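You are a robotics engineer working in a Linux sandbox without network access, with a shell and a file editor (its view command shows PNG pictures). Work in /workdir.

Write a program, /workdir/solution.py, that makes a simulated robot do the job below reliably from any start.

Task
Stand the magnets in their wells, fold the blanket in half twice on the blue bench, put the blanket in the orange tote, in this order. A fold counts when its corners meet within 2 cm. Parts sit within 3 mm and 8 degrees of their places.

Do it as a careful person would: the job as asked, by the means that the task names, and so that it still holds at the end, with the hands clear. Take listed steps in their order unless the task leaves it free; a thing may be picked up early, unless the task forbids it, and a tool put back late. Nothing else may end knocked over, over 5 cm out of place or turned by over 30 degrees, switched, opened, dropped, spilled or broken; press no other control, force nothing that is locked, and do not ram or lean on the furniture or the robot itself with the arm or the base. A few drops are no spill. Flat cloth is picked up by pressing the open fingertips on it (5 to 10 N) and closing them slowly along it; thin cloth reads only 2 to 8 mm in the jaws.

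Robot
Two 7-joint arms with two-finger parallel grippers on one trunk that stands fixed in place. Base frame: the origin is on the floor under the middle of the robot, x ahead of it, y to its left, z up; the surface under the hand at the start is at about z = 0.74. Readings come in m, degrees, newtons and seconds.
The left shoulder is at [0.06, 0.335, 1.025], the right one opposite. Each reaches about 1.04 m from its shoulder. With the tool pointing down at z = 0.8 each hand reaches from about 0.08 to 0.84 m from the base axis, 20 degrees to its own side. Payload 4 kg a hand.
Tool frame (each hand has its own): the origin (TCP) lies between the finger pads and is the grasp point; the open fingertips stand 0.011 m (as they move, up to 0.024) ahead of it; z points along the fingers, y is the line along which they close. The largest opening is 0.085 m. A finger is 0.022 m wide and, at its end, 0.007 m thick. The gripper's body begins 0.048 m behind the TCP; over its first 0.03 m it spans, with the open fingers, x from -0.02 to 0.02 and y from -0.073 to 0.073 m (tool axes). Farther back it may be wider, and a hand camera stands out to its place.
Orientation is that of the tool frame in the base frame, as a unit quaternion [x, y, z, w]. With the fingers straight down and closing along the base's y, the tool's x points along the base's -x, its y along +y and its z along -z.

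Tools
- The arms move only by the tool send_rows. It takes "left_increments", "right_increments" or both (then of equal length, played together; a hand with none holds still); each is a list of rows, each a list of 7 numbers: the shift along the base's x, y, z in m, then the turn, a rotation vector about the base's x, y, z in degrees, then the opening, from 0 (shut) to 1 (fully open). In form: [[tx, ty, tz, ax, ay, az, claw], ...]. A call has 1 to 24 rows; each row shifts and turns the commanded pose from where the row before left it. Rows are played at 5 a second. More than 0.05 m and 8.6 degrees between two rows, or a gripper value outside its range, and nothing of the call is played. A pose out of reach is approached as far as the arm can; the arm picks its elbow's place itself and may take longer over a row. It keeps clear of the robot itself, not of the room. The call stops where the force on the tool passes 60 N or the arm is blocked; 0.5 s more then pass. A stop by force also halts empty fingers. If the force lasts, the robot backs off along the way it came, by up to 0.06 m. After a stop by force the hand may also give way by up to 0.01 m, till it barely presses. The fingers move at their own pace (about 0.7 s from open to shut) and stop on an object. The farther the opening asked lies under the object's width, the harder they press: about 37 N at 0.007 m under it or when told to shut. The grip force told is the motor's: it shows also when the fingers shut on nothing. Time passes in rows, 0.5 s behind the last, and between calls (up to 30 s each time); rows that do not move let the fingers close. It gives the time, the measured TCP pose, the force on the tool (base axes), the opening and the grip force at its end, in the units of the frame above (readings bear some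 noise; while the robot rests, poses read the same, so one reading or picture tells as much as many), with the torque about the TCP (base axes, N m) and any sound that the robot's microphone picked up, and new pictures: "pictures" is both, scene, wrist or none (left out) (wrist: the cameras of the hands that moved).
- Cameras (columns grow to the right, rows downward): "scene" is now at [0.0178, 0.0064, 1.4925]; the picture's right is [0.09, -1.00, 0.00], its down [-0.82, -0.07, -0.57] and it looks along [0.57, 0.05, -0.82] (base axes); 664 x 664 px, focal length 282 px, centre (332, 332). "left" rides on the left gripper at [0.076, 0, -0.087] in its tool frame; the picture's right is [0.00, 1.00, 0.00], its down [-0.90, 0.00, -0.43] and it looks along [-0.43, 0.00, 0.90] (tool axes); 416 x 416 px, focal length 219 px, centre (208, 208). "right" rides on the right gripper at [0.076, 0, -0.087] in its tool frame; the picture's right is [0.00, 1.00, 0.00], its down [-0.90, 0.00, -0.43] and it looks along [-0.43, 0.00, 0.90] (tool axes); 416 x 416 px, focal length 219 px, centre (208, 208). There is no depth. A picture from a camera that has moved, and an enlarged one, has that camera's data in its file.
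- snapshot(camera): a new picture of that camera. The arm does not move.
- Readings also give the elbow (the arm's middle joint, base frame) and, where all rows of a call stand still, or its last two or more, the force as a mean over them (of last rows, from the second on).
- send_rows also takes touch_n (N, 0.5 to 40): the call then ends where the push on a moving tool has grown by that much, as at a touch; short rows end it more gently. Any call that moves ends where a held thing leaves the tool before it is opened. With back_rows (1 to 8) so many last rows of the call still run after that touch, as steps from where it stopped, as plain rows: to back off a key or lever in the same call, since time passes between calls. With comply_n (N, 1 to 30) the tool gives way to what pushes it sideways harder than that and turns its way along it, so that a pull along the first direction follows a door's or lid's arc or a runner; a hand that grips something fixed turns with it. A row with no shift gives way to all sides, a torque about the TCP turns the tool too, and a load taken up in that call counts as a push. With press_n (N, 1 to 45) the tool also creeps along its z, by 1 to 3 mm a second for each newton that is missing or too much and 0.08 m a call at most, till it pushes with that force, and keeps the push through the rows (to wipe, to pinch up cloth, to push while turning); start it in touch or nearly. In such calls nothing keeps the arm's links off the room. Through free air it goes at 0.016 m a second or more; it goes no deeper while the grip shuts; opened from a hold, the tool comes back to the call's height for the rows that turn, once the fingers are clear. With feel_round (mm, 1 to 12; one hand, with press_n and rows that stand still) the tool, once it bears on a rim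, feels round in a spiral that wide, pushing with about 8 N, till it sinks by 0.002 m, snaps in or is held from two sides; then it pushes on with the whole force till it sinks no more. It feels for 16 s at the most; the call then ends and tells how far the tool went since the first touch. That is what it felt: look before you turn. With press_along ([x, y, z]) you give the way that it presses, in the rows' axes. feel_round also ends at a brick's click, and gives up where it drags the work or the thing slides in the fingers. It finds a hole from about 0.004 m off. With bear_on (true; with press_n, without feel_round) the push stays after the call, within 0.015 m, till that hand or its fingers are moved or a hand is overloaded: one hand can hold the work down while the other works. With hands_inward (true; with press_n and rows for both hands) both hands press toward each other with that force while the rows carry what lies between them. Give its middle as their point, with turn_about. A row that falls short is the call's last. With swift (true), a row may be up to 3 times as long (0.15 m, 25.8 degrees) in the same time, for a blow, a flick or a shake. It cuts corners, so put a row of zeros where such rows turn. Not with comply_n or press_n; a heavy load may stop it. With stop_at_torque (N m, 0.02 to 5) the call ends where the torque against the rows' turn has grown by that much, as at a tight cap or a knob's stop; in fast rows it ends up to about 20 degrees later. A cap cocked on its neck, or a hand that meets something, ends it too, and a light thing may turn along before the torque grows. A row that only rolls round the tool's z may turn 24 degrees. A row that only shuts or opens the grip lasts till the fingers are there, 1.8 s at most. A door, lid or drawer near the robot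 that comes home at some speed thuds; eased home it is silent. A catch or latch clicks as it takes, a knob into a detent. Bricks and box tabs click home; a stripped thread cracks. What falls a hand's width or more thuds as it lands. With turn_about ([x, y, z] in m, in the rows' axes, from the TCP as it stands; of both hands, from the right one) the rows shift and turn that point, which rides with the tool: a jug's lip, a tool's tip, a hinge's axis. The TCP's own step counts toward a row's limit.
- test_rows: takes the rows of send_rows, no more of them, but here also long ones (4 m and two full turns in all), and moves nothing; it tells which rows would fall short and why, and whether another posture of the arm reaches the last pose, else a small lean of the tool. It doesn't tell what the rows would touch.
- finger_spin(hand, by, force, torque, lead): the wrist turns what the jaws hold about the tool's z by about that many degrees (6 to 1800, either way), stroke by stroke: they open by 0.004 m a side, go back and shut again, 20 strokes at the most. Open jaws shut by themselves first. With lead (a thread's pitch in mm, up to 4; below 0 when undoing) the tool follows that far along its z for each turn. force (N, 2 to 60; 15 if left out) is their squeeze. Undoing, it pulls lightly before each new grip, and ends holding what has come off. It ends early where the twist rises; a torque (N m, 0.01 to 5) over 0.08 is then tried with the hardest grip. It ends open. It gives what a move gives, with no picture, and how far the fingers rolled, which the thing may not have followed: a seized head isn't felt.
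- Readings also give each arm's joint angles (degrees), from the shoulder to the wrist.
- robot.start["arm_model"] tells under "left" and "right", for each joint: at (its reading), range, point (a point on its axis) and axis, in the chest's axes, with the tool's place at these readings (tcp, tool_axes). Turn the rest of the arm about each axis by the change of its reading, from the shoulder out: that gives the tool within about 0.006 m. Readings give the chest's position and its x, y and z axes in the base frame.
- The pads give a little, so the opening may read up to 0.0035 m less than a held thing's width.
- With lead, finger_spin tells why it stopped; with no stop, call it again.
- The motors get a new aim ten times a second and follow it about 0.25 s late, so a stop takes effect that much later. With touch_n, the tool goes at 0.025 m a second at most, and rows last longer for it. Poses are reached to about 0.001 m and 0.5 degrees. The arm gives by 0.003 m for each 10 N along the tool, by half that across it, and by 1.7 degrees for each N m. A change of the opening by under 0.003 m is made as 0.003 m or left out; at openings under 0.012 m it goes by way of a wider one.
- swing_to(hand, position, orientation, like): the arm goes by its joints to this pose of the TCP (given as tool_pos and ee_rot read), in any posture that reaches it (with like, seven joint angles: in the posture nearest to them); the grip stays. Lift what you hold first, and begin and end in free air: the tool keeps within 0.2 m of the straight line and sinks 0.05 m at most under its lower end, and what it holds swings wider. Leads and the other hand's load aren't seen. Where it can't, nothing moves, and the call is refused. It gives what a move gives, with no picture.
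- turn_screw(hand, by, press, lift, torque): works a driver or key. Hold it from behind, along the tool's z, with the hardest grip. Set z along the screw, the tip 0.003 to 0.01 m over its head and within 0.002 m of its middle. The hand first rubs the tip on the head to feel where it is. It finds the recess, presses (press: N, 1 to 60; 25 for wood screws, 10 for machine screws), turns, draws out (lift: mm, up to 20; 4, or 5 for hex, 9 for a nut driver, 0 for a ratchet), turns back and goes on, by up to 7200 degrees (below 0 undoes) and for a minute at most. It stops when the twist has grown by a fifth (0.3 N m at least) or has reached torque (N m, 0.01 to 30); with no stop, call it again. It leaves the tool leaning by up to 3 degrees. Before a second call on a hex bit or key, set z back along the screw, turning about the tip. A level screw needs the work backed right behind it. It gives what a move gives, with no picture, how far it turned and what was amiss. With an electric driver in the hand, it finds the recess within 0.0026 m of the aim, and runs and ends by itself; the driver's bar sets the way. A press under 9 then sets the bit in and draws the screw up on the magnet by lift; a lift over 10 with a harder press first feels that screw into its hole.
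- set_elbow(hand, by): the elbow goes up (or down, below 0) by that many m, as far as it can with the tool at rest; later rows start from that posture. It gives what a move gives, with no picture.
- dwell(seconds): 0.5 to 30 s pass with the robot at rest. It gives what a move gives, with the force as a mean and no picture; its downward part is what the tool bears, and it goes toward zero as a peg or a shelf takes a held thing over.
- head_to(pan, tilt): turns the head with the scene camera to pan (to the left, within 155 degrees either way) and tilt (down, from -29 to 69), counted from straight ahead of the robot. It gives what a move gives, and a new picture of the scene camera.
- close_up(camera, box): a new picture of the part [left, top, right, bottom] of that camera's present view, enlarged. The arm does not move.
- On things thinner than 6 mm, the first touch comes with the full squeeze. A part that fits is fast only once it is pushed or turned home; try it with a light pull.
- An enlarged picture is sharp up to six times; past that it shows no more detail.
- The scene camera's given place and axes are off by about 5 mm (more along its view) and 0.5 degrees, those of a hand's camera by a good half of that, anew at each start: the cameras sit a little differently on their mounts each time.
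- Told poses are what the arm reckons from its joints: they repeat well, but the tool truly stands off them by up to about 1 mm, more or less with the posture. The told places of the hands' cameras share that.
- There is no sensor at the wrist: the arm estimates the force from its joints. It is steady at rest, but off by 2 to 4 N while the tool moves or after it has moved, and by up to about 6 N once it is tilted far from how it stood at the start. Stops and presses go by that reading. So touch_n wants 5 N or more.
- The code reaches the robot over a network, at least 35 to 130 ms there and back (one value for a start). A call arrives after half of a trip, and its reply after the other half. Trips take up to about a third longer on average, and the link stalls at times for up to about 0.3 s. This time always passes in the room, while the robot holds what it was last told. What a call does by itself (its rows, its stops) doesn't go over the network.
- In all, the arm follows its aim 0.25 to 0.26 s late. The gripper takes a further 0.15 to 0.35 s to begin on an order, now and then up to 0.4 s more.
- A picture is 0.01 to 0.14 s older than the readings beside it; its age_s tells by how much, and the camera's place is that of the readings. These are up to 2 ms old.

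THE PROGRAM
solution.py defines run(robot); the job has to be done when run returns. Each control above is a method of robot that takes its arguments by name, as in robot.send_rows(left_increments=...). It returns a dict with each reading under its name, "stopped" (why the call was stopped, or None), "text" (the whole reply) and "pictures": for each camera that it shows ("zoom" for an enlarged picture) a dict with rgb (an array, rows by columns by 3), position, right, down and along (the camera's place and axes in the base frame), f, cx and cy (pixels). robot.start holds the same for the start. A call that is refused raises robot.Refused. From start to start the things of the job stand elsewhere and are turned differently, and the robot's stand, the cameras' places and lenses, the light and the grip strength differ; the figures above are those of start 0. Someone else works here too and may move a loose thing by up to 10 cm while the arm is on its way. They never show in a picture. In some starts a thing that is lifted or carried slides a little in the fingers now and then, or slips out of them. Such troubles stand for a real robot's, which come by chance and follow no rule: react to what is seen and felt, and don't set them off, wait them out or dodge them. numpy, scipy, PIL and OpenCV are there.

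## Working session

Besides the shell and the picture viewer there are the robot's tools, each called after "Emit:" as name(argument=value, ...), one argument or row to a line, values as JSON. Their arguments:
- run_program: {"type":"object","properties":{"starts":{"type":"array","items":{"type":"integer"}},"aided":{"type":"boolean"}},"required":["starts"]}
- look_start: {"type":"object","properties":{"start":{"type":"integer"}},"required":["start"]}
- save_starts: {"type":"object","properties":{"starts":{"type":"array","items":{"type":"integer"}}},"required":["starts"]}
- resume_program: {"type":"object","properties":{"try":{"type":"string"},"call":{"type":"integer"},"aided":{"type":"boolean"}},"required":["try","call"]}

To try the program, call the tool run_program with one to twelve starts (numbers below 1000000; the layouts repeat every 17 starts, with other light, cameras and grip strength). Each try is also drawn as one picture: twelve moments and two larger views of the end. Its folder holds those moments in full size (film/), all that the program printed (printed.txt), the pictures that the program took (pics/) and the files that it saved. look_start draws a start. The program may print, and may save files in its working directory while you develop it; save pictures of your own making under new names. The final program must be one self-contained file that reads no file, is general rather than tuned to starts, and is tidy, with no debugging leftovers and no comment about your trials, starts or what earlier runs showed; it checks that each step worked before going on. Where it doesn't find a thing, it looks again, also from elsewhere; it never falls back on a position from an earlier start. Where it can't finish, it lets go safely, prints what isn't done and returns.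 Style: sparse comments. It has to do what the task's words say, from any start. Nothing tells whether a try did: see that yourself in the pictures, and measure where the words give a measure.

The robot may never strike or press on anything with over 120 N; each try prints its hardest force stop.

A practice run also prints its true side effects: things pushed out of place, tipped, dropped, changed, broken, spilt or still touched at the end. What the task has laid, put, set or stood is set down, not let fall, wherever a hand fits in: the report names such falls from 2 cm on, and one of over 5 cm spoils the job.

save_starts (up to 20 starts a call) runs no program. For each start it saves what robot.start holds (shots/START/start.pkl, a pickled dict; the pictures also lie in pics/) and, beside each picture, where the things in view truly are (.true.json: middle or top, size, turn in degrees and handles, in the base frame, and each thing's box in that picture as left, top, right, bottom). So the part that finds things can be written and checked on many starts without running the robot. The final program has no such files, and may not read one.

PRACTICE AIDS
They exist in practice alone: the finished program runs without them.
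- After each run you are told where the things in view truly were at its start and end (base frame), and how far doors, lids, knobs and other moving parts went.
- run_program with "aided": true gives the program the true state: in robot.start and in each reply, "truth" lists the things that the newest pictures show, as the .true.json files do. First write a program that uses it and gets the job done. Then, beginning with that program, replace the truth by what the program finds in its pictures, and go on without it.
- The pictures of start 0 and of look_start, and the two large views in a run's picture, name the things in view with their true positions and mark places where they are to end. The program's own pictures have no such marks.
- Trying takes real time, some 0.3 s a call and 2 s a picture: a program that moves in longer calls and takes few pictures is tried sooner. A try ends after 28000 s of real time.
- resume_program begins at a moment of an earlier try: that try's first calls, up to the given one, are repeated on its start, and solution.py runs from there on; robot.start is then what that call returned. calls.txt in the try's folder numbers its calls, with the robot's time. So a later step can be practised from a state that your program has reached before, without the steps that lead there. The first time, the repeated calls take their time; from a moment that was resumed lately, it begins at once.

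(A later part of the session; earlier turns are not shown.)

```bash
cd /workdir && for s in 101 102 104 105 107 109 111 112; do echo "== $s"; awk '/STAGE flat/{p=1} /SETBACK/{if(p){print; p=0}} p' runs/093_start$s/log.txt | grep -E '^##' | grep -A1 -E '^## (size|found|pinch|follow)' | grep -vE '^--' | paste - - | sed 's/## *//g' | awk '{ $1=$1; print }' | sed -E 's/(.{95}).*(TRUE.*)/\1 \2/' | cut -c1-260 | tail -11; done
```

```text
== 101
pinch 0.0028 0.0024 [0.4398 0.0369 0.7545] TRUE [343, 6, 336, 9, 343, 335] [[465, 359, 24], [420, 19, 30], [426, 18, 30], [463, 352, 18]] top 0.817
follow [0.0028, 0.0024] TRUE [171, 6, 171, 9, 173, 168] [[434, 234, 24], [414, 91, 116], [419, 90, 120], [433, 227, 18]] top 0.873
found [0.661 0.247 0.74 ] [0.4303 0.2463 0.74 ] -0.0008418771748712472 0.15000000000000002 TRUE [171, 6, 171, 9, 173, 168] [[434, 234, 24], [414, 91, 116], [419, 90, 120], [433, 227, 18]] top 0.873
follow [0.0028, 0.0024] TRUE [43, 7, 45, 5, 46, 42] [[3, 17, -15], [-6, -13, 15], [0, -15, 18], [2, 12, -18]] top 0.797
size [-1.1042 -0.1205] [3.5351 5.9048] [0.6579 0.2721 0.4222 0.2542 0.6696 0.095 0.4331 0.0746] TRUE [15, 7, 16, 3, 13, 18] [[3, -6, -1], [-6, 7, -1], [1, 7, 2], [3, -9, -2]] top 0.761
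found stagger far 18.7 near 5.5 hidden 10.8 [[[14.0, 1.5], [9.5, -3.0], [-1.5, 12.0]], [[1.0, - TRUE [15, 7, 16, 3, 13, 18] [[3, -6, -1], [-6, 7, -1], [1, 7, 2], [3, -9, -2]] top 0.761
pinch [(0.016, 10.8)] TRUE [16, 8, 14, 3, 12, 18] [[4, -5, -1], [-7, 8, -1], [1, 6, 3], [3, -8, -2]] top 0.772
pinch 0.06 0.0032 [0.5485 0.1264 0.7721] TRUE [16, 7, 15, 3, 12, 18] [[3, -6, -1], [-5, 8, -1], [1, 6, 3], [2, -9, -2]] top 0.799
follow [0.06, 0.0036] TRUE [22, 6, 18, 2, 17, 23] [[1, -10, 0], [-1, 12, -2], [0, 7, 2], [1, -11, -2]] top 0.798
size [ 0.1148 -0.4789] [-0.9289 18.7912] [ 0.6853 -0.1868 0.4495 -0.1572 0.6745 -0.3596 0.4376  TRUE [22, 7, 17, 2, 16, 23] [[1, -9, 0], [-1, 13, -2], [0, 7, 3], [1, -10, -2]] top 0.778
found stagger far 14.5 near 6.0 hidden 31.6 [[[2.5, 4.5], [2.5, 0.5], [-4.0, 13.5]], [[2.5, 10. TRUE [22, 7, 17, 2, 16, 23] [[1, -9, 0], [-1, 13, -2], [0, 7, 3], [1, -10, -2]] top 0.778
== 102
pinch 0.0035 0.0023 [0.4423 0.1754 0.7538] TRUE [348, 2, 348, 6, 349, 346] [[456, 503, 7], [435, 156, 31], [433, 155, 31], [456, 501, 1]] top 0.795
follow [0.0032, 0.0023] TRUE [184, 4, 190, 7, 186, 188] [[419, 243, 8], [434, 98, 121], [431, 97, 124], [419, 242, 1]] top 0.867
found [0.6541 0.2672 0.74 ] [0.4186 0.2484 0.74 ] 3.1924574365682634e-05 0.275 TRUE [184, 4, 190, 7, 186, 188] [[419, 243, 8], [434, 98, 121], [431, 97, 124], [419, 242, 1]] top 0.867
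follow [0.0032, 0.0023] TRUE [49, 3, 51, 2, 51, 49] [[-2, 19, -17], [3, -17, 16], [1, -19, 18], [-2, 17, -19]] top 0.779
size [-7.4708 1.4743] [3.6436 5.528 ] [0.6531 0.2723 0.4234 0.2596 0.6657 0.0951 0.4272 0.0801] TRUE [9, 5, 13, 2, 11, 10] [[-2, -4, -1], [2, 5, 0], [3, 5, 5], [-2, -6, -2]] top 0.76
found stagger far 8.1 near 9.6 hidden 9.6 [[[5.0, 5.5], [-2.0, 1.5], [-2.0, 1.5]], [[1.5, -0.5] TRUE [9, 5, 13, 2, 11, 10] [[-2, -4, -1], [2, 5, 0], [3, 5, 5], [-2, -6, -2]] top 0.76
pinch [(0.0157, 8.8)] TRUE [9, 5, 9, 2, 7, 10] [[-2, -3, -1], [2, 5, 0], [1, 2, 4], [-1, -5, -2]] top 0.768
pinch 0.06 0.0043 [0.5445 0.1301 0.7723] TRUE [10, 4, 11, 2, 9, 11] [[-3, -3, -1], [3, 5, 0], [3, 3, 4], [-2, -5, -2]] top 0.794
follow [0.06, 0.0043] TRUE [5, 5, 8, 2, 7, 7] [[-3, -1, -1], [2, 3, 0], [2, -1, 4], [-3, -1, -3]] top 0.791
size [-1.301 -2.9021] [ 2.2875 10.8747] [ 0.7724 -0.0115 0.5363 -0.0067 0.7699 -0.1878 0.5353 - TRUE [5, 5, 8, 2, 6, 7] [[-2, 0, -1], [3, 3, 0], [2, -1, 4], [-2, -1, -3]] top 0.762
found stagger far 8.1 near 7.1 hidden 14.7 [[[2.5, 9.0], [-0.5, 1.5], [-0.5, 1.5]], [[6.0, 8.0] TRUE [5, 5, 8, 2, 6, 7] [[-2, 0, -1], [3, 3, 0], [2, -1, 4], [-2, -1, -3]] top 0.762
== 104
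follow [0.0028, 0.0028] TRUE [355, 20, 350, 11, 361, 344] [[355, 565, 39], [369, 210, 32], [349, 204, 30], [353, 554, 41]] top 1.017
follow [0.0028, 0.0028] TRUE [358, 3, 355, 6, 361, 352] [[432, 560, 1], [431, 202, 1], [431, 199, 2], [431, 554, 2]] top 0.77
size [-2.7333 -3.3212] [-3.8866 1.9749] [0.6636 0.5536 0.4289 0.557 0.662 0.2025 0.4278 0.2 ] TRUE [358, 3, 355, 6, 361, 352] [[432, 560, 1], [431, 202, 1], [431, 199, 2], [431, 554, 2]] top 0.748
pinch [(0.0124, 10.1)] TRUE [358, 5, 358, 5, 363, 353] [[436, 555, 1], [448, 197, 1], [448, 192, 2], [435, 550, 2]] top 0.761
found [0.4383 0.1835 0.74 ] 0.010326721272975015 -0.016608998396961967 TRUE [357, 6, 356, 6, 362, 351] [[451, 545, 1], [443, 188, 1], [439, 183, 2], [450, 539, 2]] top 0.859
pinch 0.0044 0.002 [0.4442 0.2138 0.7546] TRUE [354, 29, 343, 5, 348, 349] [[452, 544, 1], [439, 190, 1], [433, 197, 29], [451, 539, 2]] top 0.797
follow [0.0044, 0.0016] TRUE [288, 192, 199, 6, 205, 283] [[444, 333, 1], [535, 59, 1], [425, 165, 118], [442, 327, 2]] top 0.859
found [0.6784 0.3357 0.74 ] [0.4432 0.3324 0.74 ] 0.0010565805693960872 0.25 TRUE [288, 192, 199, 6, 205, 283] [[444, 333, 1], [535, 59, 1], [425, 165, 118], [442, 327, 2]] top 0.859
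follow [0.0044, 0.0016] TRUE [208, 171, 43, 6, 47, 203] [[443, 333, 3], [537, 150, 34], [449, 297, 34], [442, 327, 4]] top 0.777
size [-0.4599 0.7656] [-1.7281 7.6616] [0.6739 0.35 0.4371 0.3396 0.6853 0.1781 0.4479 0.1583]  TRUE [208, 211, 19, 6, 14, 203] [[435, 337, 1], [530, 153, 27], [446, 346, 5], [434, 331, 2]] top 0.774
found stagger far 32.6 near 13.9 hidden 14.8 [[[5.5, 27.0], [2.5, -5.5], [2.5, -5.5]], [[10.5,  TRUE [208, 211, 19, 6, 14, 203] [[435, 337, 1], [530, 153, 27], [446, 346, 5], [434, 331, 2]] top 0.774
== 105
pinch 0.0041 0.0024 [0.4542 0.1325 0.7544] TRUE [347, 5, 346, 11, 352, 341] [[437, 111, 33], [457, 457, 5], [458, 462, 4], [430, 117, 26]] top 0.796
follow [0.0041, 0.0024] TRUE [187, 6, 188, 10, 192, 183] [[417, 102, 121], [415, 249, 5], [416, 255, 5], [413, 100, 112]] top 0.866
found [0.6463 0.2739 0.74 ] [0.4143 0.2564 0.74 ] -0.0020764251149564816 0.225 TRUE [187, 6, 188, 10, 192, 183] [[417, 102, 121], [415, 249, 5], [416, 255, 5], [413, 100, 112]] top 0.866
follow [0.0041, 0.0024] TRUE [51, 6, 50, 11, 55, 45] [[-1, -21, 19], [3, 17, -15], [4, 23, -15], [-7, -20, 9]] top 0.78
size [ 2.7985 -1.3132] [4.0972 3.3561] [0.6458 0.2802 0.4061 0.2626 0.6519 0.1023 0.4163 0.0855 TRUE [8, 5, 19, 15, 9, 14] [[-3, 5, 0], [4, 0, -1], [6, 5, -1], [-6, -10, 2]] top 0.763
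found stagger far 23.6 near 17.2 hidden -10.3 [[[20.5, 6.5], [-1.5, 3.5], [-3.0, 4.0]], [[0.5,  TRUE [8, 5, 19, 15, 9, 14] [[-3, 5, 0], [4, 0, -1], [6, 5, -1], [-6, -10, 2]] top 0.763
pinch [(0.0157, 9.3)] TRUE [8, 6, 21, 16, 9, 15] [[-4, 5, 0], [4, 1, -1], [6, 7, -2], [-6, -12, 2]] top 0.766
pinch 0.0608 0.0032 [0.5311 0.1359 0.7713] TRUE [7, 5, 22, 19, 8, 17] [[-3, 6, 0], [4, 1, -1], [6, 6, -2], [-7, -13, 2]] top 0.791
follow [0.0608, 0.0032] TRUE [6, 8, 41, 32, 11, 33] [[-2, 6, 0], [4, 5, -1], [7, 13, -1], [-10, -25, 2]] top 0.79
size [ 14.064 -11.9185] [ 3.0051 19.0482] [ 0.7845 -0.0704 0.5335 -0.0542 0.7713 -0.2469 0.5457 TRUE [5, 8, 41, 32, 10, 32] [[-1, 7, 0], [4, 5, -1], [7, 13, -1], [-11, -24, 2]] top 0.776
found stagger far 19.6 near 45.9 hidden -3.4 [[[15.5, 10.0], [-3.0, 4.5], [-3.5, 5.0]], [[1.0,  TRUE [5, 8, 41, 32, 10, 32] [[-1, 7, 0], [4, 5, -1], [7, 13, -1], [-11, -24, 2]] top 0.776
== 107
follow [0.0028, 0.0028] TRUE [337, 30, 357, 5, 362, 332] [[416, 379, 1], [434, 42, 2], [416, 17, 4], [416, 374, 3]] top 0.769
size [-1.5158 -2.203 ] [-6.076 4.0302] [0.6486 0.3725 0.4127 0.375 0.6472 0.0235 0.412 0.016 ]  TRUE [337, 30, 356, 5, 361, 332] [[417, 379, 1], [434, 42, 2], [416, 18, 4], [417, 374, 3]] top 0.749
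pinch [(0.0115, 8.5)] TRUE [336, 29, 356, 5, 361, 331] [[422, 374, 1], [443, 38, 3], [427, 13, 1], [422, 369, 3]] top 0.763
found [0.4035 0.0117 0.74 ] -0.008633584578326359 -0.00401274465867783 TRUE [337, 30, 357, 5, 362, 332] [[434, 371, 1], [423, 34, 3], [404, 10, 6], [434, 366, 3]] top 0.851
pinch 0.0032 0.0028 [0.409 0.0426 0.7537] TRUE [331, 29, 347, 5, 352, 326] [[436, 373, 1], [409, 43, 13], [394, 24, 30], [435, 368, 3]] top 0.793
follow [0.0032, 0.0028] TRUE [186, 28, 190, 5, 195, 181] [[399, 263, 1], [422, 106, 99], [401, 106, 118], [399, 258, 3]] top 0.867
found [0.6331 0.2736 0.74 ] [0.3993 0.2609 0.74 ] -0.0011990983769104568 0.125 TRUE [186, 28, 190, 5, 195, 181] [[399, 263, 1], [422, 106, 99], [401, 106, 118], [399, 258, 3]] top 0.867
follow [0.0032, 0.0023] TRUE [36, 28, 41, 5, 45, 31] [[-4, 17, -11], [12, -14, -1], [-6, -15, 21], [-4, 12, -10]] top 0.778
size [ 1.0105 -0.2884] [3.6265 6.3801] [0.6304 0.2778 0.3921 0.2685 0.637 0.1003 0.4 0.0883] TRUE [32, 35, 11, 6, 9, 27] [[-2, 8, -4], [11, -21, 1], [-4, 11, 5], [-3, 2, -2]] top 0.764
found stagger far 17.6 near 17.2 hidden -2.2 [[[14.0, 9.5], [-2.5, 3.5], [-2.5, 3.5]], [[13.0,  TRUE [32, 35, 11, 6, 9, 27] [[-2, 8, -4], [11, -21, 1], [-4, 11, 5], [-3, 2, -2]] top 0.764
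pinch [(0.0163, 9.0)] TRUE [33, 36, 9, 6, 7, 27] [[-3, 9, -4], [11, -21, 1], [-6, 11, 3], [-3, 3, -2]] top 0.769
== 109
pinch [(0.0117, 7.6)] TRUE [357, 6, 357, 7, 363, 351] [[421, -197, 1], [410, 160, 4], [408, 166, 2], [416, -191, 1]] top 0.763
found [ 0.4047 -0.2009 0.74 ] 0.009263987869051055 -0.019460272284866114 TRUE [355, 6, 356, 5, 361, 350] [[405, -200, 1], [429, 155, 4], [427, 161, 2], [404, -195, 1]] top 0.853
pinch 0.0039 0.0023 [ 0.4099 -0.1704 0.7546] TRUE [349, 6, 349, 8, 355, 343] [[386, -187, 29], [432, 159, 4], [431, 165, 3], [384, -181, 23]] top 0.794
follow [0.0039, 0.0023] TRUE [174, 6, 175, 7, 179, 170] [[375, 35, 113], [432, 159, 4], [431, 165, 3], [376, 34, 106]] top 0.864
found [0.6674 0.1372 0.74 ] [0.4308 0.163 0.74 ] 0.004025152128833864 0.0 TRUE [174, 6, 175, 7, 179, 170] [[375, 35, 113], [432, 159, 4], [431, 165, 3], [376, 34, 106]] top 0.864
follow [0.0039, 0.0023] TRUE [42, 6, 43, 7, 46, 39] [[-8, -14, 17], [9, 12, -12], [8, 18, -13], [-9, -15, 10]] top 0.778
size [7.0083 4.9625] [10.8394 5.1634] [ 0.6668 0.1477 0.4238 0.1748 0.6419 -0.0355 0.4017 -0.00 TRUE [12, 6, 18, 13, 9, 14] [[-4, 5, -1], [5, -3, -2], [5, 3, -4], [-7, -6, 6]] top 0.769
found stagger far 21.8 near 16.1 hidden -5.7 [[[17.5, 7.5], [18.5, 2.5], [-2.0, 10.0]], [[2.0,  TRUE [12, 6, 18, 13, 9, 14] [[-4, 5, -1], [5, -3, -2], [5, 3, -4], [-7, -6, 6]] top 0.769
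pinch [(0.0161, 7.7)] TRUE [12, 6, 17, 14, 9, 13] [[-4, 6, -1], [5, -3, -2], [5, 3, -4], [-6, -6, 6]] top 0.767
pinch 0.0601 0.0044 [0.5273 0.0227 0.7715] TRUE [12, 5, 17, 14, 9, 14] [[-3, 6, 0], [5, -3, -2], [5, 3, -4], [-6, -7, 6]] top 0.791
follow [0.0601, 0.0044] TRUE [8, 3, 15, 12, 7, 14] [[-3, 4, -1], [5, 0, -2], [4, 2, -4], [-6, -7, 5]] top 0.789
== 111
follow [0.0024, 0.002] TRUE [352, 13, 347, 18, 360, 339] [[196, -249, 136], [200, 103, 128], [210, 111, 131], [201, -236, 124]] top 1.105
follow [0.0024, 0.002] TRUE [353, 5, 353, 8, 357, 349] [[381, -248, 9], [376, 105, 10], [377, 109, 6], [378, -244, 2]] top 0.772
size [-1.2617 -3.369 ] [-1.6278 4.1065] [ 0.608 0.1108 0.3717 0.1108 0.6125 -0.2426 0.3784 -0.2 TRUE [353, 5, 353, 8, 357, 349] [[381, -248, 9], [376, 105, 10], [377, 109, 7], [378, -244, 2]] top 0.751
pinch [(0.0104, 5.4)] TRUE [355, 4, 354, 8, 359, 350] [[404, -260, 6], [383, 95, 10], [385, 99, 8], [400, -255, 1]] top 0.761
found [ 0.3966 -0.2625 0.74 ] 0.017827210840759555 -0.01465403606228846 TRUE [351, 6, 350, 8, 355, 346] [[401, -263, 6], [410, 88, 11], [412, 92, 7], [396, -258, 1]] top 0.852
pinch 0.0036 0.0024 [ 0.4019 -0.2315 0.754 ] TRUE [343, 6, 343, 12, 348, 339] [[384, -254, 34], [411, 88, 11], [413, 92, 7], [375, -249, 27]] top 0.794
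follow [0.0036, 0.0024] TRUE [172, 4, 174, 11, 176, 170] [[363, -32, 124], [411, 88, 10], [413, 91, 7], [356, -34, 115]] top 0.869
found [0.6432 0.0584 0.74 ] [0.411 0.0934 0.74 ] 0.0006845447653028858 0.0 TRUE [172, 4, 174, 11, 176, 170] [[363, -32, 124], [411, 88, 10], [413, 91, 7], [356, -34, 115]] top 0.869
follow [0.0036, 0.0024] TRUE [51, 4, 52, 11, 54, 48] [[-5, -17, 21], [8, 16, -16], [11, 19, -16], [-13, -17, 13]] top 0.784
size [ 0.3027 -0.398 ] [-0.8842 10.3041] [ 0.6417 0.0659 0.4106 0.122 0.6026 -0.1027 0.3698 -0. TRUE [15, 4, 12, 20, 10, 10] [[9, 7, -1], [-2, -3, -3], [1, 0, -3], [-7, -4, 6]] top 0.765
found stagger far 20.7 near 22.1 hidden 3.1 [[[17.0, 8.5], [-3.5, 5.5], [-3.5, 5.5]], [[2.5, 17 TRUE [15, 4, 12, 20, 10, 10] [[9, 7, -1], [-2, -3, -3], [1, 0, -3], [-7, -4, 6]] top 0.765
== 112
pinch 0.0027 0.0024 [0.4434 0.244 0.7548] TRUE [342, 16, 348, 4, 346, 344] [[441, 224, 32], [483, 563, 12], [468, 568, 6], [437, 222, 32]] top 0.795
follow [0.0027, 0.0024] TRUE [186, 16, 195, 4, 193, 189] [[442, 157, 125], [434, 306, 13], [419, 308, 6], [438, 155, 127]] top 0.867
found [0.6515 0.326 0.74 ] [0.4197 0.3095 0.74 ] -0.006908374005492601 0.275 TRUE [186, 16, 195, 4, 193, 189] [[442, 157, 125], [434, 306, 13], [419, 308, 6], [438, 155, 127]] top 0.867
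follow [0.0027, 0.0024] TRUE [43, 17, 54, 4, 53, 45] [[5, -17, 14], [4, 18, -11], [-10, 20, -21], [1, -19, 16]] top 0.781
size [0.0135 4.3936] [-1.3652 5.2604] [0.6565 0.3273 0.4192 0.3193 0.666 0.1549 0.4245 0.1401]  TRUE [5, 12, 17, 4, 14, 7] [[2, 3, 1], [2, -3, 0], [-10, -4, -3], [6, 4, 1]] top 0.764
found stagger far 6.5 near 17.6 hidden 8.5 [[[2.5, 4.5], [2.0, -2.0], [-1.0, 3.0]], [[16.0, 0.0 TRUE [5, 12, 17, 4, 14, 7] [[2, 3, 1], [2, -3, 0], [-10, -4, -3], [6, 4, 1]] top 0.764
pinch [(0.0171, 11.5)] TRUE [5, 11, 15, 3, 13, 4] [[2, 3, 2], [2, -2, 0], [-9, -3, -4], [4, 1, 3]] top 0.769
pinch 0.06 0.0036 [0.5434 0.1895 0.7721] TRUE [7, 14, 19, 4, 17, 5] [[4, 5, 0], [2, -2, 1], [-11, -4, -4], [6, 2, 2]] top 0.79
follow [0.06, 0.0036] TRUE [5, 13, 18, 3, 16, 5] [[4, 3, 1], [1, -2, 1], [-11, -2, -5], [5, 1, 3]] top 0.789
size [9.5527 0.4688] [3.622 8.3647] [ 0.7823 0.0485 0.5357 0.0336 0.7879 -0.129 0.5507 -0.1482] TRUE [6, 12, 16, 3, 16, 5] [[4, 4, 1], [1, -2, 2], [-10, -2, -4], [5, 1, 3]] top 0.776
found stagger far 21.8 near 17.0 hidden 11.2 [[[3.5, 22.0], [15.0, 3.5], [1.5, 20.5]], [[14.0,  TRUE [6, 12, 16, 3, 16, 5] [[4, 4, 1], [1, -2, 2], [-10, -2, -4], [5, 1, 3]] top 0.776
```

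```bash
cd /workdir && for s in 103 110; do echo "== $s"; awk '/STAGE half/{p=1} /did not get both/{if(p){print; p=0}} p' runs/093_start$s/log.txt | grep -vE '^     >' | cut -c1-250 | head -64; done
```

```text
== 103
## STAGE half 372.7
[154] send_rows rise<reach<view_at<overlook<inspect t=374.1 real=1278  | l [0.6483 0.3363 0.8795] F[-0.9, -1.1, 0.6] gap 0.0853 g0.0 q[-23  55 -53  65  42  78  65] | r [0.651  0.0417 0.8803] F[0.0, -0.3, 0.1] gap 0.0853 g0.1 q[ 20  61 -30  39  18  79
[155] swing_to swing<reach<view_at<overlook<inspect t=378.2 real=1284  | l [0.5266 0.5149 1.0603] F[1.2, -2.0, 0.2] gap 0.0853 g0.0 q[-22   8   0  97  -1  51   1]
[156] send_rows reach<view_at<overlook<inspect<measure t=382.0 real=1288  | r [ 0.56   -0.3187  1.0599] F[0.0, -1.3, 0.1] gap 0.0853 g0.1 q[-13   8 -15  97   2  50  -1]
[157] send_rows reach<view_at<overlook<inspect<measure t=384.8 real=1292 left | l [0.4808 0.1896 1.0302] F[-0.1, -1.4, 0.0] gap 0.0853 g0.0 q[  7  15 -16  89   7  71 -22]
## shift left None [0.9596 1.     1.018 ]
## size [-4.7976 -6.4322] [-10.7714  -2.9816] [0.6305 0.3611 0.3978 0.3585 0.6346 0.0169 0.4037 0.0066]
##      TRUE [354, 5, 354, 5, 359, 349] [[406, 4, 3], [402, 358, 4], [401, 363, 3], [406, 9, 1]] top 0.748
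[158] send_rows reach<take_side<fold_again<fold_and_store t=388.1 real=1296  | l [0.6234 0.0526 0.8091] F[0.9, -0.4, 0.1] gap 0.0853 g0.0 q[ 21  55 -11  59  10  67 -35] | r [ 0.3839 -0.014   0.85  ] F[1.1, -3.4, 3.5] gap 0.0853 g0.1 q[ 10  26 -30 125
[159] send_rows gather<take_side<fold_again<fold_and_store t=389.6 real=1299  | l [0.6245 0.051  0.7407] F[0.4, -0.5, -0.6] gap 0.0626 g0.1 q[ 22  60 -10  62  11  59 -35]
[160] send_rows stroke<gather<take_side<fold_again<fold_and_store t=391.0 real=1305  | l [0.6256 0.0504 0.7363] F[-1.0, -0.5, 7.4] gap 0.0629 g2.2 q[ 22  60 -10  62  11  58 -35]
[161] send_rows stroke<gather<take_side<fold_again<fold_and_store t=394.1 real=1320  | l [0.6257 0.071  0.7424] F[1.8, -2.0, 9.0] gap 0.0133 g12.3 q[ 19  58 -11  65  10  56 -33]
     c [[0.418, -0.001, 0.743], [0.405, 0.355, 0.744], [0.404, 0.36, 0.743], [0.419, 0.004, 0.741]] open 0.48 top 0.766
## pinch [(0.0133, 9.0)]
##      TRUE [356, 5, 356, 5, 361, 351] [[418, -1, 3], [405, 355, 4], [404, 360, 3], [419, 4, 1]] top 0.766
[162] send_rows lift<take_side<fold_again<fold_and_store t=395.7 real=1329  | l [0.6252 0.072  0.7426] F[-0.3, -1.2, 6.6] gap 0.0088 g39.4 q[ 19  59 -11  65  10  57 -33]
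     c [[0.422, -0.003, 0.743], [0.406, 0.353, 0.744], [0.405, 0.358, 0.743], [0.422, 0.002, 0.741]] open 0.48 top 0.767
## lifted [(0.0088, 39.4)]
[163] send_rows lift<take_side<fold_again<fold_and_store t=397.6 real=1337  | l [0.6235 0.0737 0.761 ] F[0.1, -1.1, 0.1] gap 0.0031 g39.8 q[ 19  57 -11  65  10  59 -33]
     c [[0.424, -0.004, 0.743], [0.408, 0.352, 0.744], [0.407, 0.357, 0.743], [0.424, 0.001, 0.741]] open 0.47 top 0.782
## lifted [(0.0031, 39.8)]
[164] send_rows take_side<fold_again<fold_and_store t=399.8 real=1349  | l [0.5818 0.0663 0.8402] F[-0.8, 0.4, -0.8] gap 0.0031 g40.1 q[ 16  33 -11 111   9   5 -40]
     c [[0.425, -0.01, 0.743], [0.435, 0.34, 0.744], [0.434, 0.345, 0.743], [0.423, -0.006, 0.741]] open 0.42 top 0.852
[165] snapshot look<take_side<fold_again<fold_and_store t=None real=1350 right
## found [ 0.4261 -0.0112  0.74  ] 0.021570564259174335 -0.018755450116186262
##      TRUE [350, 5, 351, 4, 355, 346] [[425, -10, 3], [435, 340, 4], [434, 345, 3], [423, -6, 1]] top 0.852
[166] send_rows take_side<fold_again<fold_and_store t=403.9 real=1368  | r [0.512  0.0036 0.7679] F[0.6, -3.3, 4.6] gap 0.0592 g0.0 q[-23  69 -53 114  20  -4  19]
[167] send_rows take_side<fold_again<fold_and_store t=407.1 real=1382  | r [0.5101 0.0628 0.7656] F[4.0, -5.1, 0.8] gap 0.0592 g0.1 q[-13  68 -51 111  17  -8  17]
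     c [[0.434, -0.002, 0.743], [0.435, 0.34, 0.744], [0.435, 0.345, 0.743], [0.432, 0.0, 0.741]] open 0.41 top 0.852
[168] send_rows take_side<fold_again<fold_and_store t=408.5 real=1389  | l [0.5964 0.0673 0.8155] F[0.6, -0.1, 1.2] gap 0.0031 g39.3 q[  6  40 -21 102  10  16 -34] | r [0.4738 0.0512 0.7691] F[1.7, -1.8, 0.6] gap 0.0449 g0.1 q[-15  68 -52 116  10  -9
     c [[0.404, 0.021, 0.743], [0.435, 0.34, 0.744], [0.435, 0.345, 0.743], [0.404, 0.022, 0.741]] open 0.42 top 0.829
[169] send_rows take_side<fold_again<fold_and_store t=410.5 real=1399  | l [0.6046 0.0673 0.7792] F[0.0, -0.7, 0.3] gap 0.0031 g39.6 q[ 10  46 -18  93  10  25 -34] | r [0.4309 0.0271 0.763 ] F[1.7, -2.8, 3.9] gap 0.0248 g0.1 q[-20  70 -55 120  -1  -6
     c [[0.403, 0.018, 0.742], [0.435, 0.34, 0.744], [0.435, 0.345, 0.743], [0.402, 0.02, 0.741]] open 0.42 top 0.794
[170] send_rows take_side<fold_again<fold_and_store t=412.3 real=1406  | r [0.4308 0.0192 0.7538] F[1.3, -3.7, 1.6] gap 0.0 g29.1 q[-21  72 -54 120   0  -6   0]
## pinch 0.0031 0.0 [0.4308 0.0192 0.7538]
##      TRUE [323, 5, 326, 2, 328, 321] [[403, 18, 2], [435, 340, 4], [435, 345, 3], [402, 20, 1]] top 0.795
## SETBACK <run_path>.Setback: did not get both corners 412.3
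## STAGE half 663.4
[262] send_rows reach<view_at<overlook<inspect<measure t=667.0 real=2212 right+left | l [0.4805 0.19   1.0297] F[0.5, -0.1, -0.5] gap 0.0853 g0.0 q[ -3  17 -31  88  11  72 -26] | r [ 0.5597 -0.3199  1.0603] F[0.0, -3.7, 0.9] gap 0.0847 g0.0 q[-14   8
## shift left None [0.9596 1.     1.018 ]
## size [-7.1911 -3.207 ] [-10.0621  12.333 ] [0.6287 0.3656 0.3985 0.371  0.64   0.0208 0.4063 0.0038]
##      TRUE [356, 21, 353, 21, 372, 337] [[409, 373, 1], [407, 17, 7], [420, 1, 1], [400, 354, 1]] top 0.758
[263] send_rows reach<take_side<fold_again<fold_and_store t=670.3 real=2215  | l [0.6289 0.0552 0.8102] F[-0.2, 0.0, -0.4] gap 0.0853 g0.0 q[ 16  57 -23  58  20  68 -41] | r [ 0.3875 -0.0168  0.8492] F[2.1, -3.2, 2.5] gap 0.0847 g0.1 q[  7  26 -31 12
[264] send_rows gather<take_side<fold_again<fold_and_store t=671.9 real=2218  | l [0.6285 0.0551 0.7397] F[-1.1, -0.3, 0.2] gap 0.0626 g0.0 q[ 16  62 -22  61  22  61 -43]
[265] send_rows stroke<gather<take_side<fold_again<fold_and_store t=673.3 real=2222  | l [0.629  0.0546 0.7364] F[-2.0, -1.7, 7.9] gap 0.0629 g1.3 q[ 16  62 -22  61  22  60 -43]
     c [[0.409, 0.372, 0.741], [0.407, 0.017, 0.747], [0.42, 0.001, 0.741], [0.401, 0.354, 0.741]] open 0.51 top 0.756
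[266] send_rows stroke<gather<take_side<fold_again<fold_and_store t=676.0 real=2233  | l [0.6288 0.075  0.7425] F[0.4, -1.7, 6.8] gap 0.0116 g7.7 q[ 14  61 -22  64  22  59 -41]
     c [[0.417, 0.366, 0.741], [0.421, 0.01, 0.747], [0.431, -0.006, 0.741], [0.408, 0.347, 0.741]] open 0.49 top 0.765
## pinch [(0.0116, 6.8)]
##      TRUE [356, 19, 353, 21, 372, 337] [[417, 366, 1], [421, 10, 7], [431, -6, 1], [408, 347, 1]] top 0.765
[267] send_rows lift<take_side<fold_again<fold_and_store t=678.1 real=2240  | l [0.6281 0.0762 0.7426] F[0.2, -0.9, 6.2] gap 0.0041 g39.8 q[ 14  60 -22  64  22  59 -42]
     c [[0.417, 0.366, 0.741], [0.425, 0.008, 0.747], [0.436, -0.007, 0.741], [0.408, 0.347, 0.741]] open 0.48 top 0.771
## lifted [(0.0041, 39.8)]
[268] send_rows lift<take_side<fold_again<fold_and_store t=679.2 real=2245  | l [0.6271 0.0766 0.7623] F[0.3, -0.7, -0.8] gap 0.0041 g39.3 q[ 14  59 -22  64  22  62 -41]
     c [[0.416, 0.365, 0.741], [0.427, 0.008, 0.748], [0.437, -0.007, 0.741], [0.408, 0.347, 0.741]] open 0.48 top 0.785
## lifted [(0.0041, 39.3)]
[269] send_rows take_side<fold_again<fold_and_store t=681.4 real=2254  | l [0.5859 0.0694 0.8402] F[0.1, 0.9, -0.7] gap 0.0041 g39.9 q[ 15  34 -13 111  27   5 -57]
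     c [[0.438, 0.355, 0.741], [0.421, 0.002, 0.746], [0.433, -0.012, 0.741], [0.428, 0.338, 0.741]] open 0.44 top 0.855
[270] snapshot look<take_side<fold_again<fold_and_store t=None real=2256 right
     c [[0.438, 0.355, 0.741], [0.421, 0.002, 0.747], [0.433, -0.012, 0.741], [0.428, 0.338, 0.741]] open 0.44 top 0.855
## found [ 0.4321 -0.0122  0.74  ] 0.024561610924450583 -0.01776537761073625
##      TRUE [353, 19, 350, 19, 367, 336] [[438, 355, 1], [421, 2, 7], [433, -12, 1], [428, 338, 1]] top 0.855
[271] send_rows take_side<fold_again<fold_and_store t=684.9 real=2266  | r [0.5178 0.0043 0.7685] F[1.7, -3.2, 3.5] gap 0.0609 g0.0 q[-24  70 -55 112  20   0  22]
[272] send_rows take_side<fold_again<fold_and_store t=688.0 real=2276  | r [0.5139 0.0632 0.7657] F[2.5, -2.7, 3.2] gap 0.0609 g0.0 q[-14  69 -52 109  17  -5  19]
== 110
## STAGE half 339.9
[137] send_rows reach<view_at<overlook<inspect<measure t=344.2 real=1060 right+left | l [0.5132 0.3826 1.0658] F[1.2, 1.2, -1.1] gap 0.0851 g0.0 q[-31  18 -35  80  12  79 -10] | r [ 0.5582 -0.2891  1.0604] F[-0.5, 1.7, 0.9] gap 0.0851 g0.1 q[25  7 24
## size [-3.2272 -2.3982] [-3.1134  2.0929] [0.6699 0.5619 0.4356 0.562  0.6664 0.2101 0.4314 0.2049]
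##      TRUE [354, 7, 357, 2, 358, 353] [[438, 563, 1], [437, 209, 1], [434, 205, 6], [436, 562, 2]] top 0.748
[138] send_rows reach<take_side<fold_again<fold_and_store t=348.1 real=1065  | l [0.6566 0.2451 0.8097] F[1.0, 2.4, -0.4] gap 0.0851 g0.1 q[ -5  54 -28  67  25  64 -25] | r [0.4115 0.185  0.849 ] F[-0.2, 1.0, 1.0] gap 0.0851 g0.0 q[ 55  37   6  97 -2
[139] send_rows gather<take_side<fold_again<fold_and_store t=349.7 real=1069  | l [0.6573 0.2453 0.7399] F[1.1, 2.2, 1.1] gap 0.0625 g0.0 q[ -4  60 -26  69  27  58 -26]
[140] send_rows stroke<gather<take_side<fold_again<fold_and_store t=352.0 real=1083  | l [0.6581 0.2443 0.7353] F[0.6, 0.0, 8.2] gap 0.0641 g2.5 q[ -4  60 -26  69  27  57 -26]
     c [[0.441, 0.561, 0.741], [0.437, 0.209, 0.741], [0.434, 0.205, 0.746], [0.438, 0.559, 0.742]] open 0.51 top 0.75
[141] send_rows stroke<gather<take_side<fold_again<fold_and_store t=354.8 real=1099  | l [0.6577 0.2666 0.7418] F[2.0, 2.0, 8.3] gap 0.0121 g0.1 q[ -6  59 -26  70  27  57 -24]
     c [[0.448, 0.558, 0.741], [0.449, 0.203, 0.741], [0.446, 0.199, 0.743], [0.445, 0.556, 0.742]] open 0.48 top 0.766
## pinch [(0.0121, 8.3)]
##      TRUE [355, 5, 357, 3, 359, 353] [[448, 558, 1], [449, 203, 1], [446, 199, 3], [445, 556, 2]] top 0.766
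[142] send_rows lift<take_side<fold_again<fold_and_store t=356.4 real=1107  | l [0.6572 0.266  0.7418] F[1.6, 0.7, 4.5] gap 0.0036 g9.2 q[ -6  59 -26  70  26  57 -24]
     c [[0.448, 0.557, 0.741], [0.449, 0.203, 0.741], [0.446, 0.198, 0.743], [0.446, 0.556, 0.742]] open 0.48 top 0.764
## lifted [(0.0036, 9.2)]
[143] send_rows lift<take_side<fold_again<fold_and_store t=357.5 real=1113  | l [0.6556 0.2665 0.7618] F[1.4, 0.7, -0.4] gap 0.0036 g9.1 q[ -7  57 -26  70  26  59 -23]
     c [[0.449, 0.556, 0.741], [0.451, 0.202, 0.741], [0.449, 0.198, 0.743], [0.447, 0.554, 0.742]] open 0.47 top 0.785
## lifted [(0.0036, 9.1)]
[144] send_rows take_side<fold_again<fold_and_store t=359.7 real=1133  | l [0.6147 0.261  0.8392] F[1.5, 2.0, -1.7] gap 0.0036 g9.5 q[-31  40 -39 110  22  12 -22]
     c [[0.475, 0.542, 0.741], [0.448, 0.195, 0.741], [0.446, 0.19, 0.743], [0.472, 0.541, 0.742]] open 0.42 top 0.857
[145] snapshot look<take_side<fold_again<fold_and_store t=None real=1134 right
## found [0.4459 0.1898 0.74  ] 0.014210022999048333 -0.015453709530672934
##      TRUE [348, 5, 351, 3, 353, 346] [[475, 542, 1], [448, 195, 1], [446, 190, 3], [472, 541, 2]] top 0.857
[146] send_rows take_side<fold_again<fold_and_store t=363.9 real=1157  | r [0.5437 0.1994 0.7686] F[-1.3, 2.7, 0.9] gap 0.0592 g0.0 q[  6  70 -48  93  -3  -5  24]
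[147] send_rows take_side<fold_again<fold_and_store t=367.1 real=1176  | r [0.5432 0.2593 0.7654] F[-0.2, 1.2, -0.8] gap 0.0592 g0.2 q[ 16  70 -43  86  -6  -4  22]
     c [[0.476, 0.542, 0.741], [0.462, 0.201, 0.741], [0.46, 0.201, 0.742], [0.473, 0.541, 0.742]] open 0.41 top 0.857
[148] send_rows take_side<fold_again<fold_and_store t=368.6 real=1188  | l [0.6293 0.2609 0.8156] F[0.1, 2.6, 0.2] gap 0.0036 g9.5 q[-30  46 -41 100  21  24 -19] | r [0.5062 0.2478 0.7692] F[0.0, 2.2, -0.2] gap 0.0448 g0.0 q[ 14  69 -46  92 -13  -7  
     c [[0.476, 0.542, 0.741], [0.453, 0.196, 0.741], [0.45, 0.198, 0.742], [0.473, 0.541, 0.742]] open 0.43 top 0.833
[149] send_rows take_side<fold_again<fold_and_store t=370.6 real=1203  | l [0.6374 0.2621 0.7802] F[-0.3, 3.3, -0.5] gap 0.0036 g9.2 q[-24  51 -37  92  25  33 -21] | r [0.4511 0.2276 0.7634] F[-1.0, 1.3, -0.5] gap 0.0252 g0.0 q[ 10  70 -51  99 -24  -
     c [[0.476, 0.542, 0.741], [0.448, 0.194, 0.741], [0.445, 0.197, 0.742], [0.473, 0.541, 0.742]] open 0.43 top 0.798
[150] send_rows take_side<fold_again<fold_and_store t=372.4 real=1213  | r [0.4512 0.2199 0.7536] F[0.0, 2.3, 1.2] gap 0.0 g18.5 q[  8  72 -52 100 -22  -9   4]
## pinch 0.0036 0.0 [0.4512 0.2199 0.7536]
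##      TRUE [349, 4, 345, 3, 346, 347] [[476, 542, 1], [448, 194, 1], [445, 197, 2], [473, 541, 2]] top 0.798
## SETBACK <run_path>.Setback: did not get both corners 372.4
```

```bash
cd /workdir && ls runs/093_start103/pics | sed -n 1,200p | tr '\n' ' '; echo; grep -n 'snapshot look<take_side' runs/093_start1*/log.txt | cut -c1-60; cat dev/mont.py; grep -h -A1 -E '^## found \[ ?0\.[0-9]+ +-?[0-9.]+ +0.74 +\] -?0' runs/093_start1*/log.txt | grep found
```

```text
000_left.json 000_left.png 000_right.json 000_right.png 000_scene.json 000_scene.png 005_left.json 005_left.png 006_right.json 006_right.png 007_scene.json 007_scene.png 008_right.json 008_right.png 009_zoom.json 009_zoom.png 010_right.json 010_right.png 012_right.json 012_right.png 014_right.json 014_right.png 016_right.json 016_right.png 032_right.json 032_right.png 034_zoom.json 034_zoom.png 036_right.json 036_right.png 037_right.json 037_right.png 049_right.json 049_right.png 050_zoom.json 050_zoom.png 053_right.json 053_right.png 054_right.json 054_right.png 066_right.json 066_right.png 067_zoom.json 067_zoom.png 070_right.json 070_right.png 071_right.json 071_right.png 083_right.json 083_right.png 084_zoom.json 084_zoom.png 087_right.json 087_right.png 088_right.json 088_right.png 099_right.json 099_right.png 101_zoom.json 101_zoom.png 102_right.json 102_right.png 102_scene.json 102_scene.png 103_left.json 103_left.png 104_left.json 104_left.png 104_right.json 104_right.png 115_right.json 115_right.png 131_right.json 131_right.png 146_left.json 146_left.png 146_right.json 146_right.png 161_left.json 161_left.png 161_right.json 161_right.png 177_left.json 177_left.png 177_right.json 177_right.png 178_left.json 178_left.png 178_right.json 178_right.png 194_left.json 194_left.png 203_right.json 203_right.png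 218_left.json 218_left.png 218_right.json 218_right.png 220_left.json 220_left.png 220_right.json 220_right.png 229_left.json 229_left.png 229_right.json 229_right.png 240_right.json 240_right.png 253_right.json 253_right.png 268_left.json 268_left.png 268_right.json 268_right.png 282_left.json 282_left.png 282_right.json 282_right.png 296_left.json 296_left.png 296_right.json 296_right.png 297_left.json 297_left.png 297_right.json 297_right.png 309_left.json 309_left.png 309_right.json 309_right.png 318_right.json 318_right.png 332_left.json 332_left.png 332_right.json 332_right.png 334_left.json 334_left.png 334_right.json 334_right.png 338_scene.json 338_scene.png 
runs/093_start101/log.txt:505:[213] snapshot look<take_side<
runs/093_start102/log.txt:451:[193] snapshot look<take_side<
runs/093_start103/log.txt:372:[165] snapshot look<take_side<
runs/093_start103/log.txt:662:[270] snapshot look<take_side<
runs/093_start104/log.txt:338:[158] snapshot look<take_side<
runs/093_start105/log.txt:433:[194] snapshot look<take_side<
runs/093_start107/log.txt:557:[282] snapshot look<take_side<
runs/093_start109/log.txt:394:[170] snapshot look<take_side<
runs/093_start110/log.txt:315:[145] snapshot look<take_side<
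runs/093_start111/log.txt:582:[241] snapshot look<take_side<
runs/093_start112/log.txt:416:[182] snapshot look<take_side<
import sys
from PIL import Image, ImageDraw
def mont(files, out, cols=4, size=480):
    rows=(len(files)+cols-1)//cols
    W=Image.new('RGB',(cols*size,rows*size))
    for i,f in enumerate(files):
        im=Image.open(f).convert('RGB'); im.thumbnail((size,size)) if max(im.size)>size else None
        k=size/max(im.size); im=im.resize((int(im.size[0]*k),int(im.size[1]*k)),Image.LANCZOS)
        ImageDraw.Draw(im).text((4,4),(f.split('/')[1][4:].replace('start','s')+' ' if f.startswith('runs') else '')+f.split('/')[-1],fill='red')
        W.paste(im,((i%cols)*size,(i//cols)*size))
    W.save(out)
if __name__=='__main__':
    mont(sys.argv[4:],sys.argv[1],int(sys.argv[2]),int(sys.argv[3]))
## found [0.4344 0.0067 0.74  ] 0.004542479314198655 -0.018082664228077725
## found [0.437  0.1453 0.74  ] 0.002162676475507358 -0.011202178600489754
## found [ 0.4261 -0.0112  0.74  ] 0.021570564259174335 -0.018755450116186262
## found [ 0.4321 -0.0122  0.74  ] 0.024561610924450583 -0.01776537761073625
## found [0.4383 0.1835 0.74  ] 0.010326721272975015 -0.016608998396961967
## found [0.4486 0.1025 0.74  ] 0.019487644981660612 -0.008885613187907766
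## found [0.4035 0.0117 0.74  ] -0.008633584578326359 -0.00401274465867783
## found [ 0.4047 -0.2009  0.74  ] 0.009263987869051055 -0.019460272284866114
## found [0.4459 0.1898 0.74  ] 0.014210022999048333 -0.015453709530672934
## found [ 0.3966 -0.2625  0.74  ] 0.017827210840759555 -0.01465403606228846
## found [0.4366 0.2141 0.74  ] 0.002378004441262377 -0.010207719417467195
```

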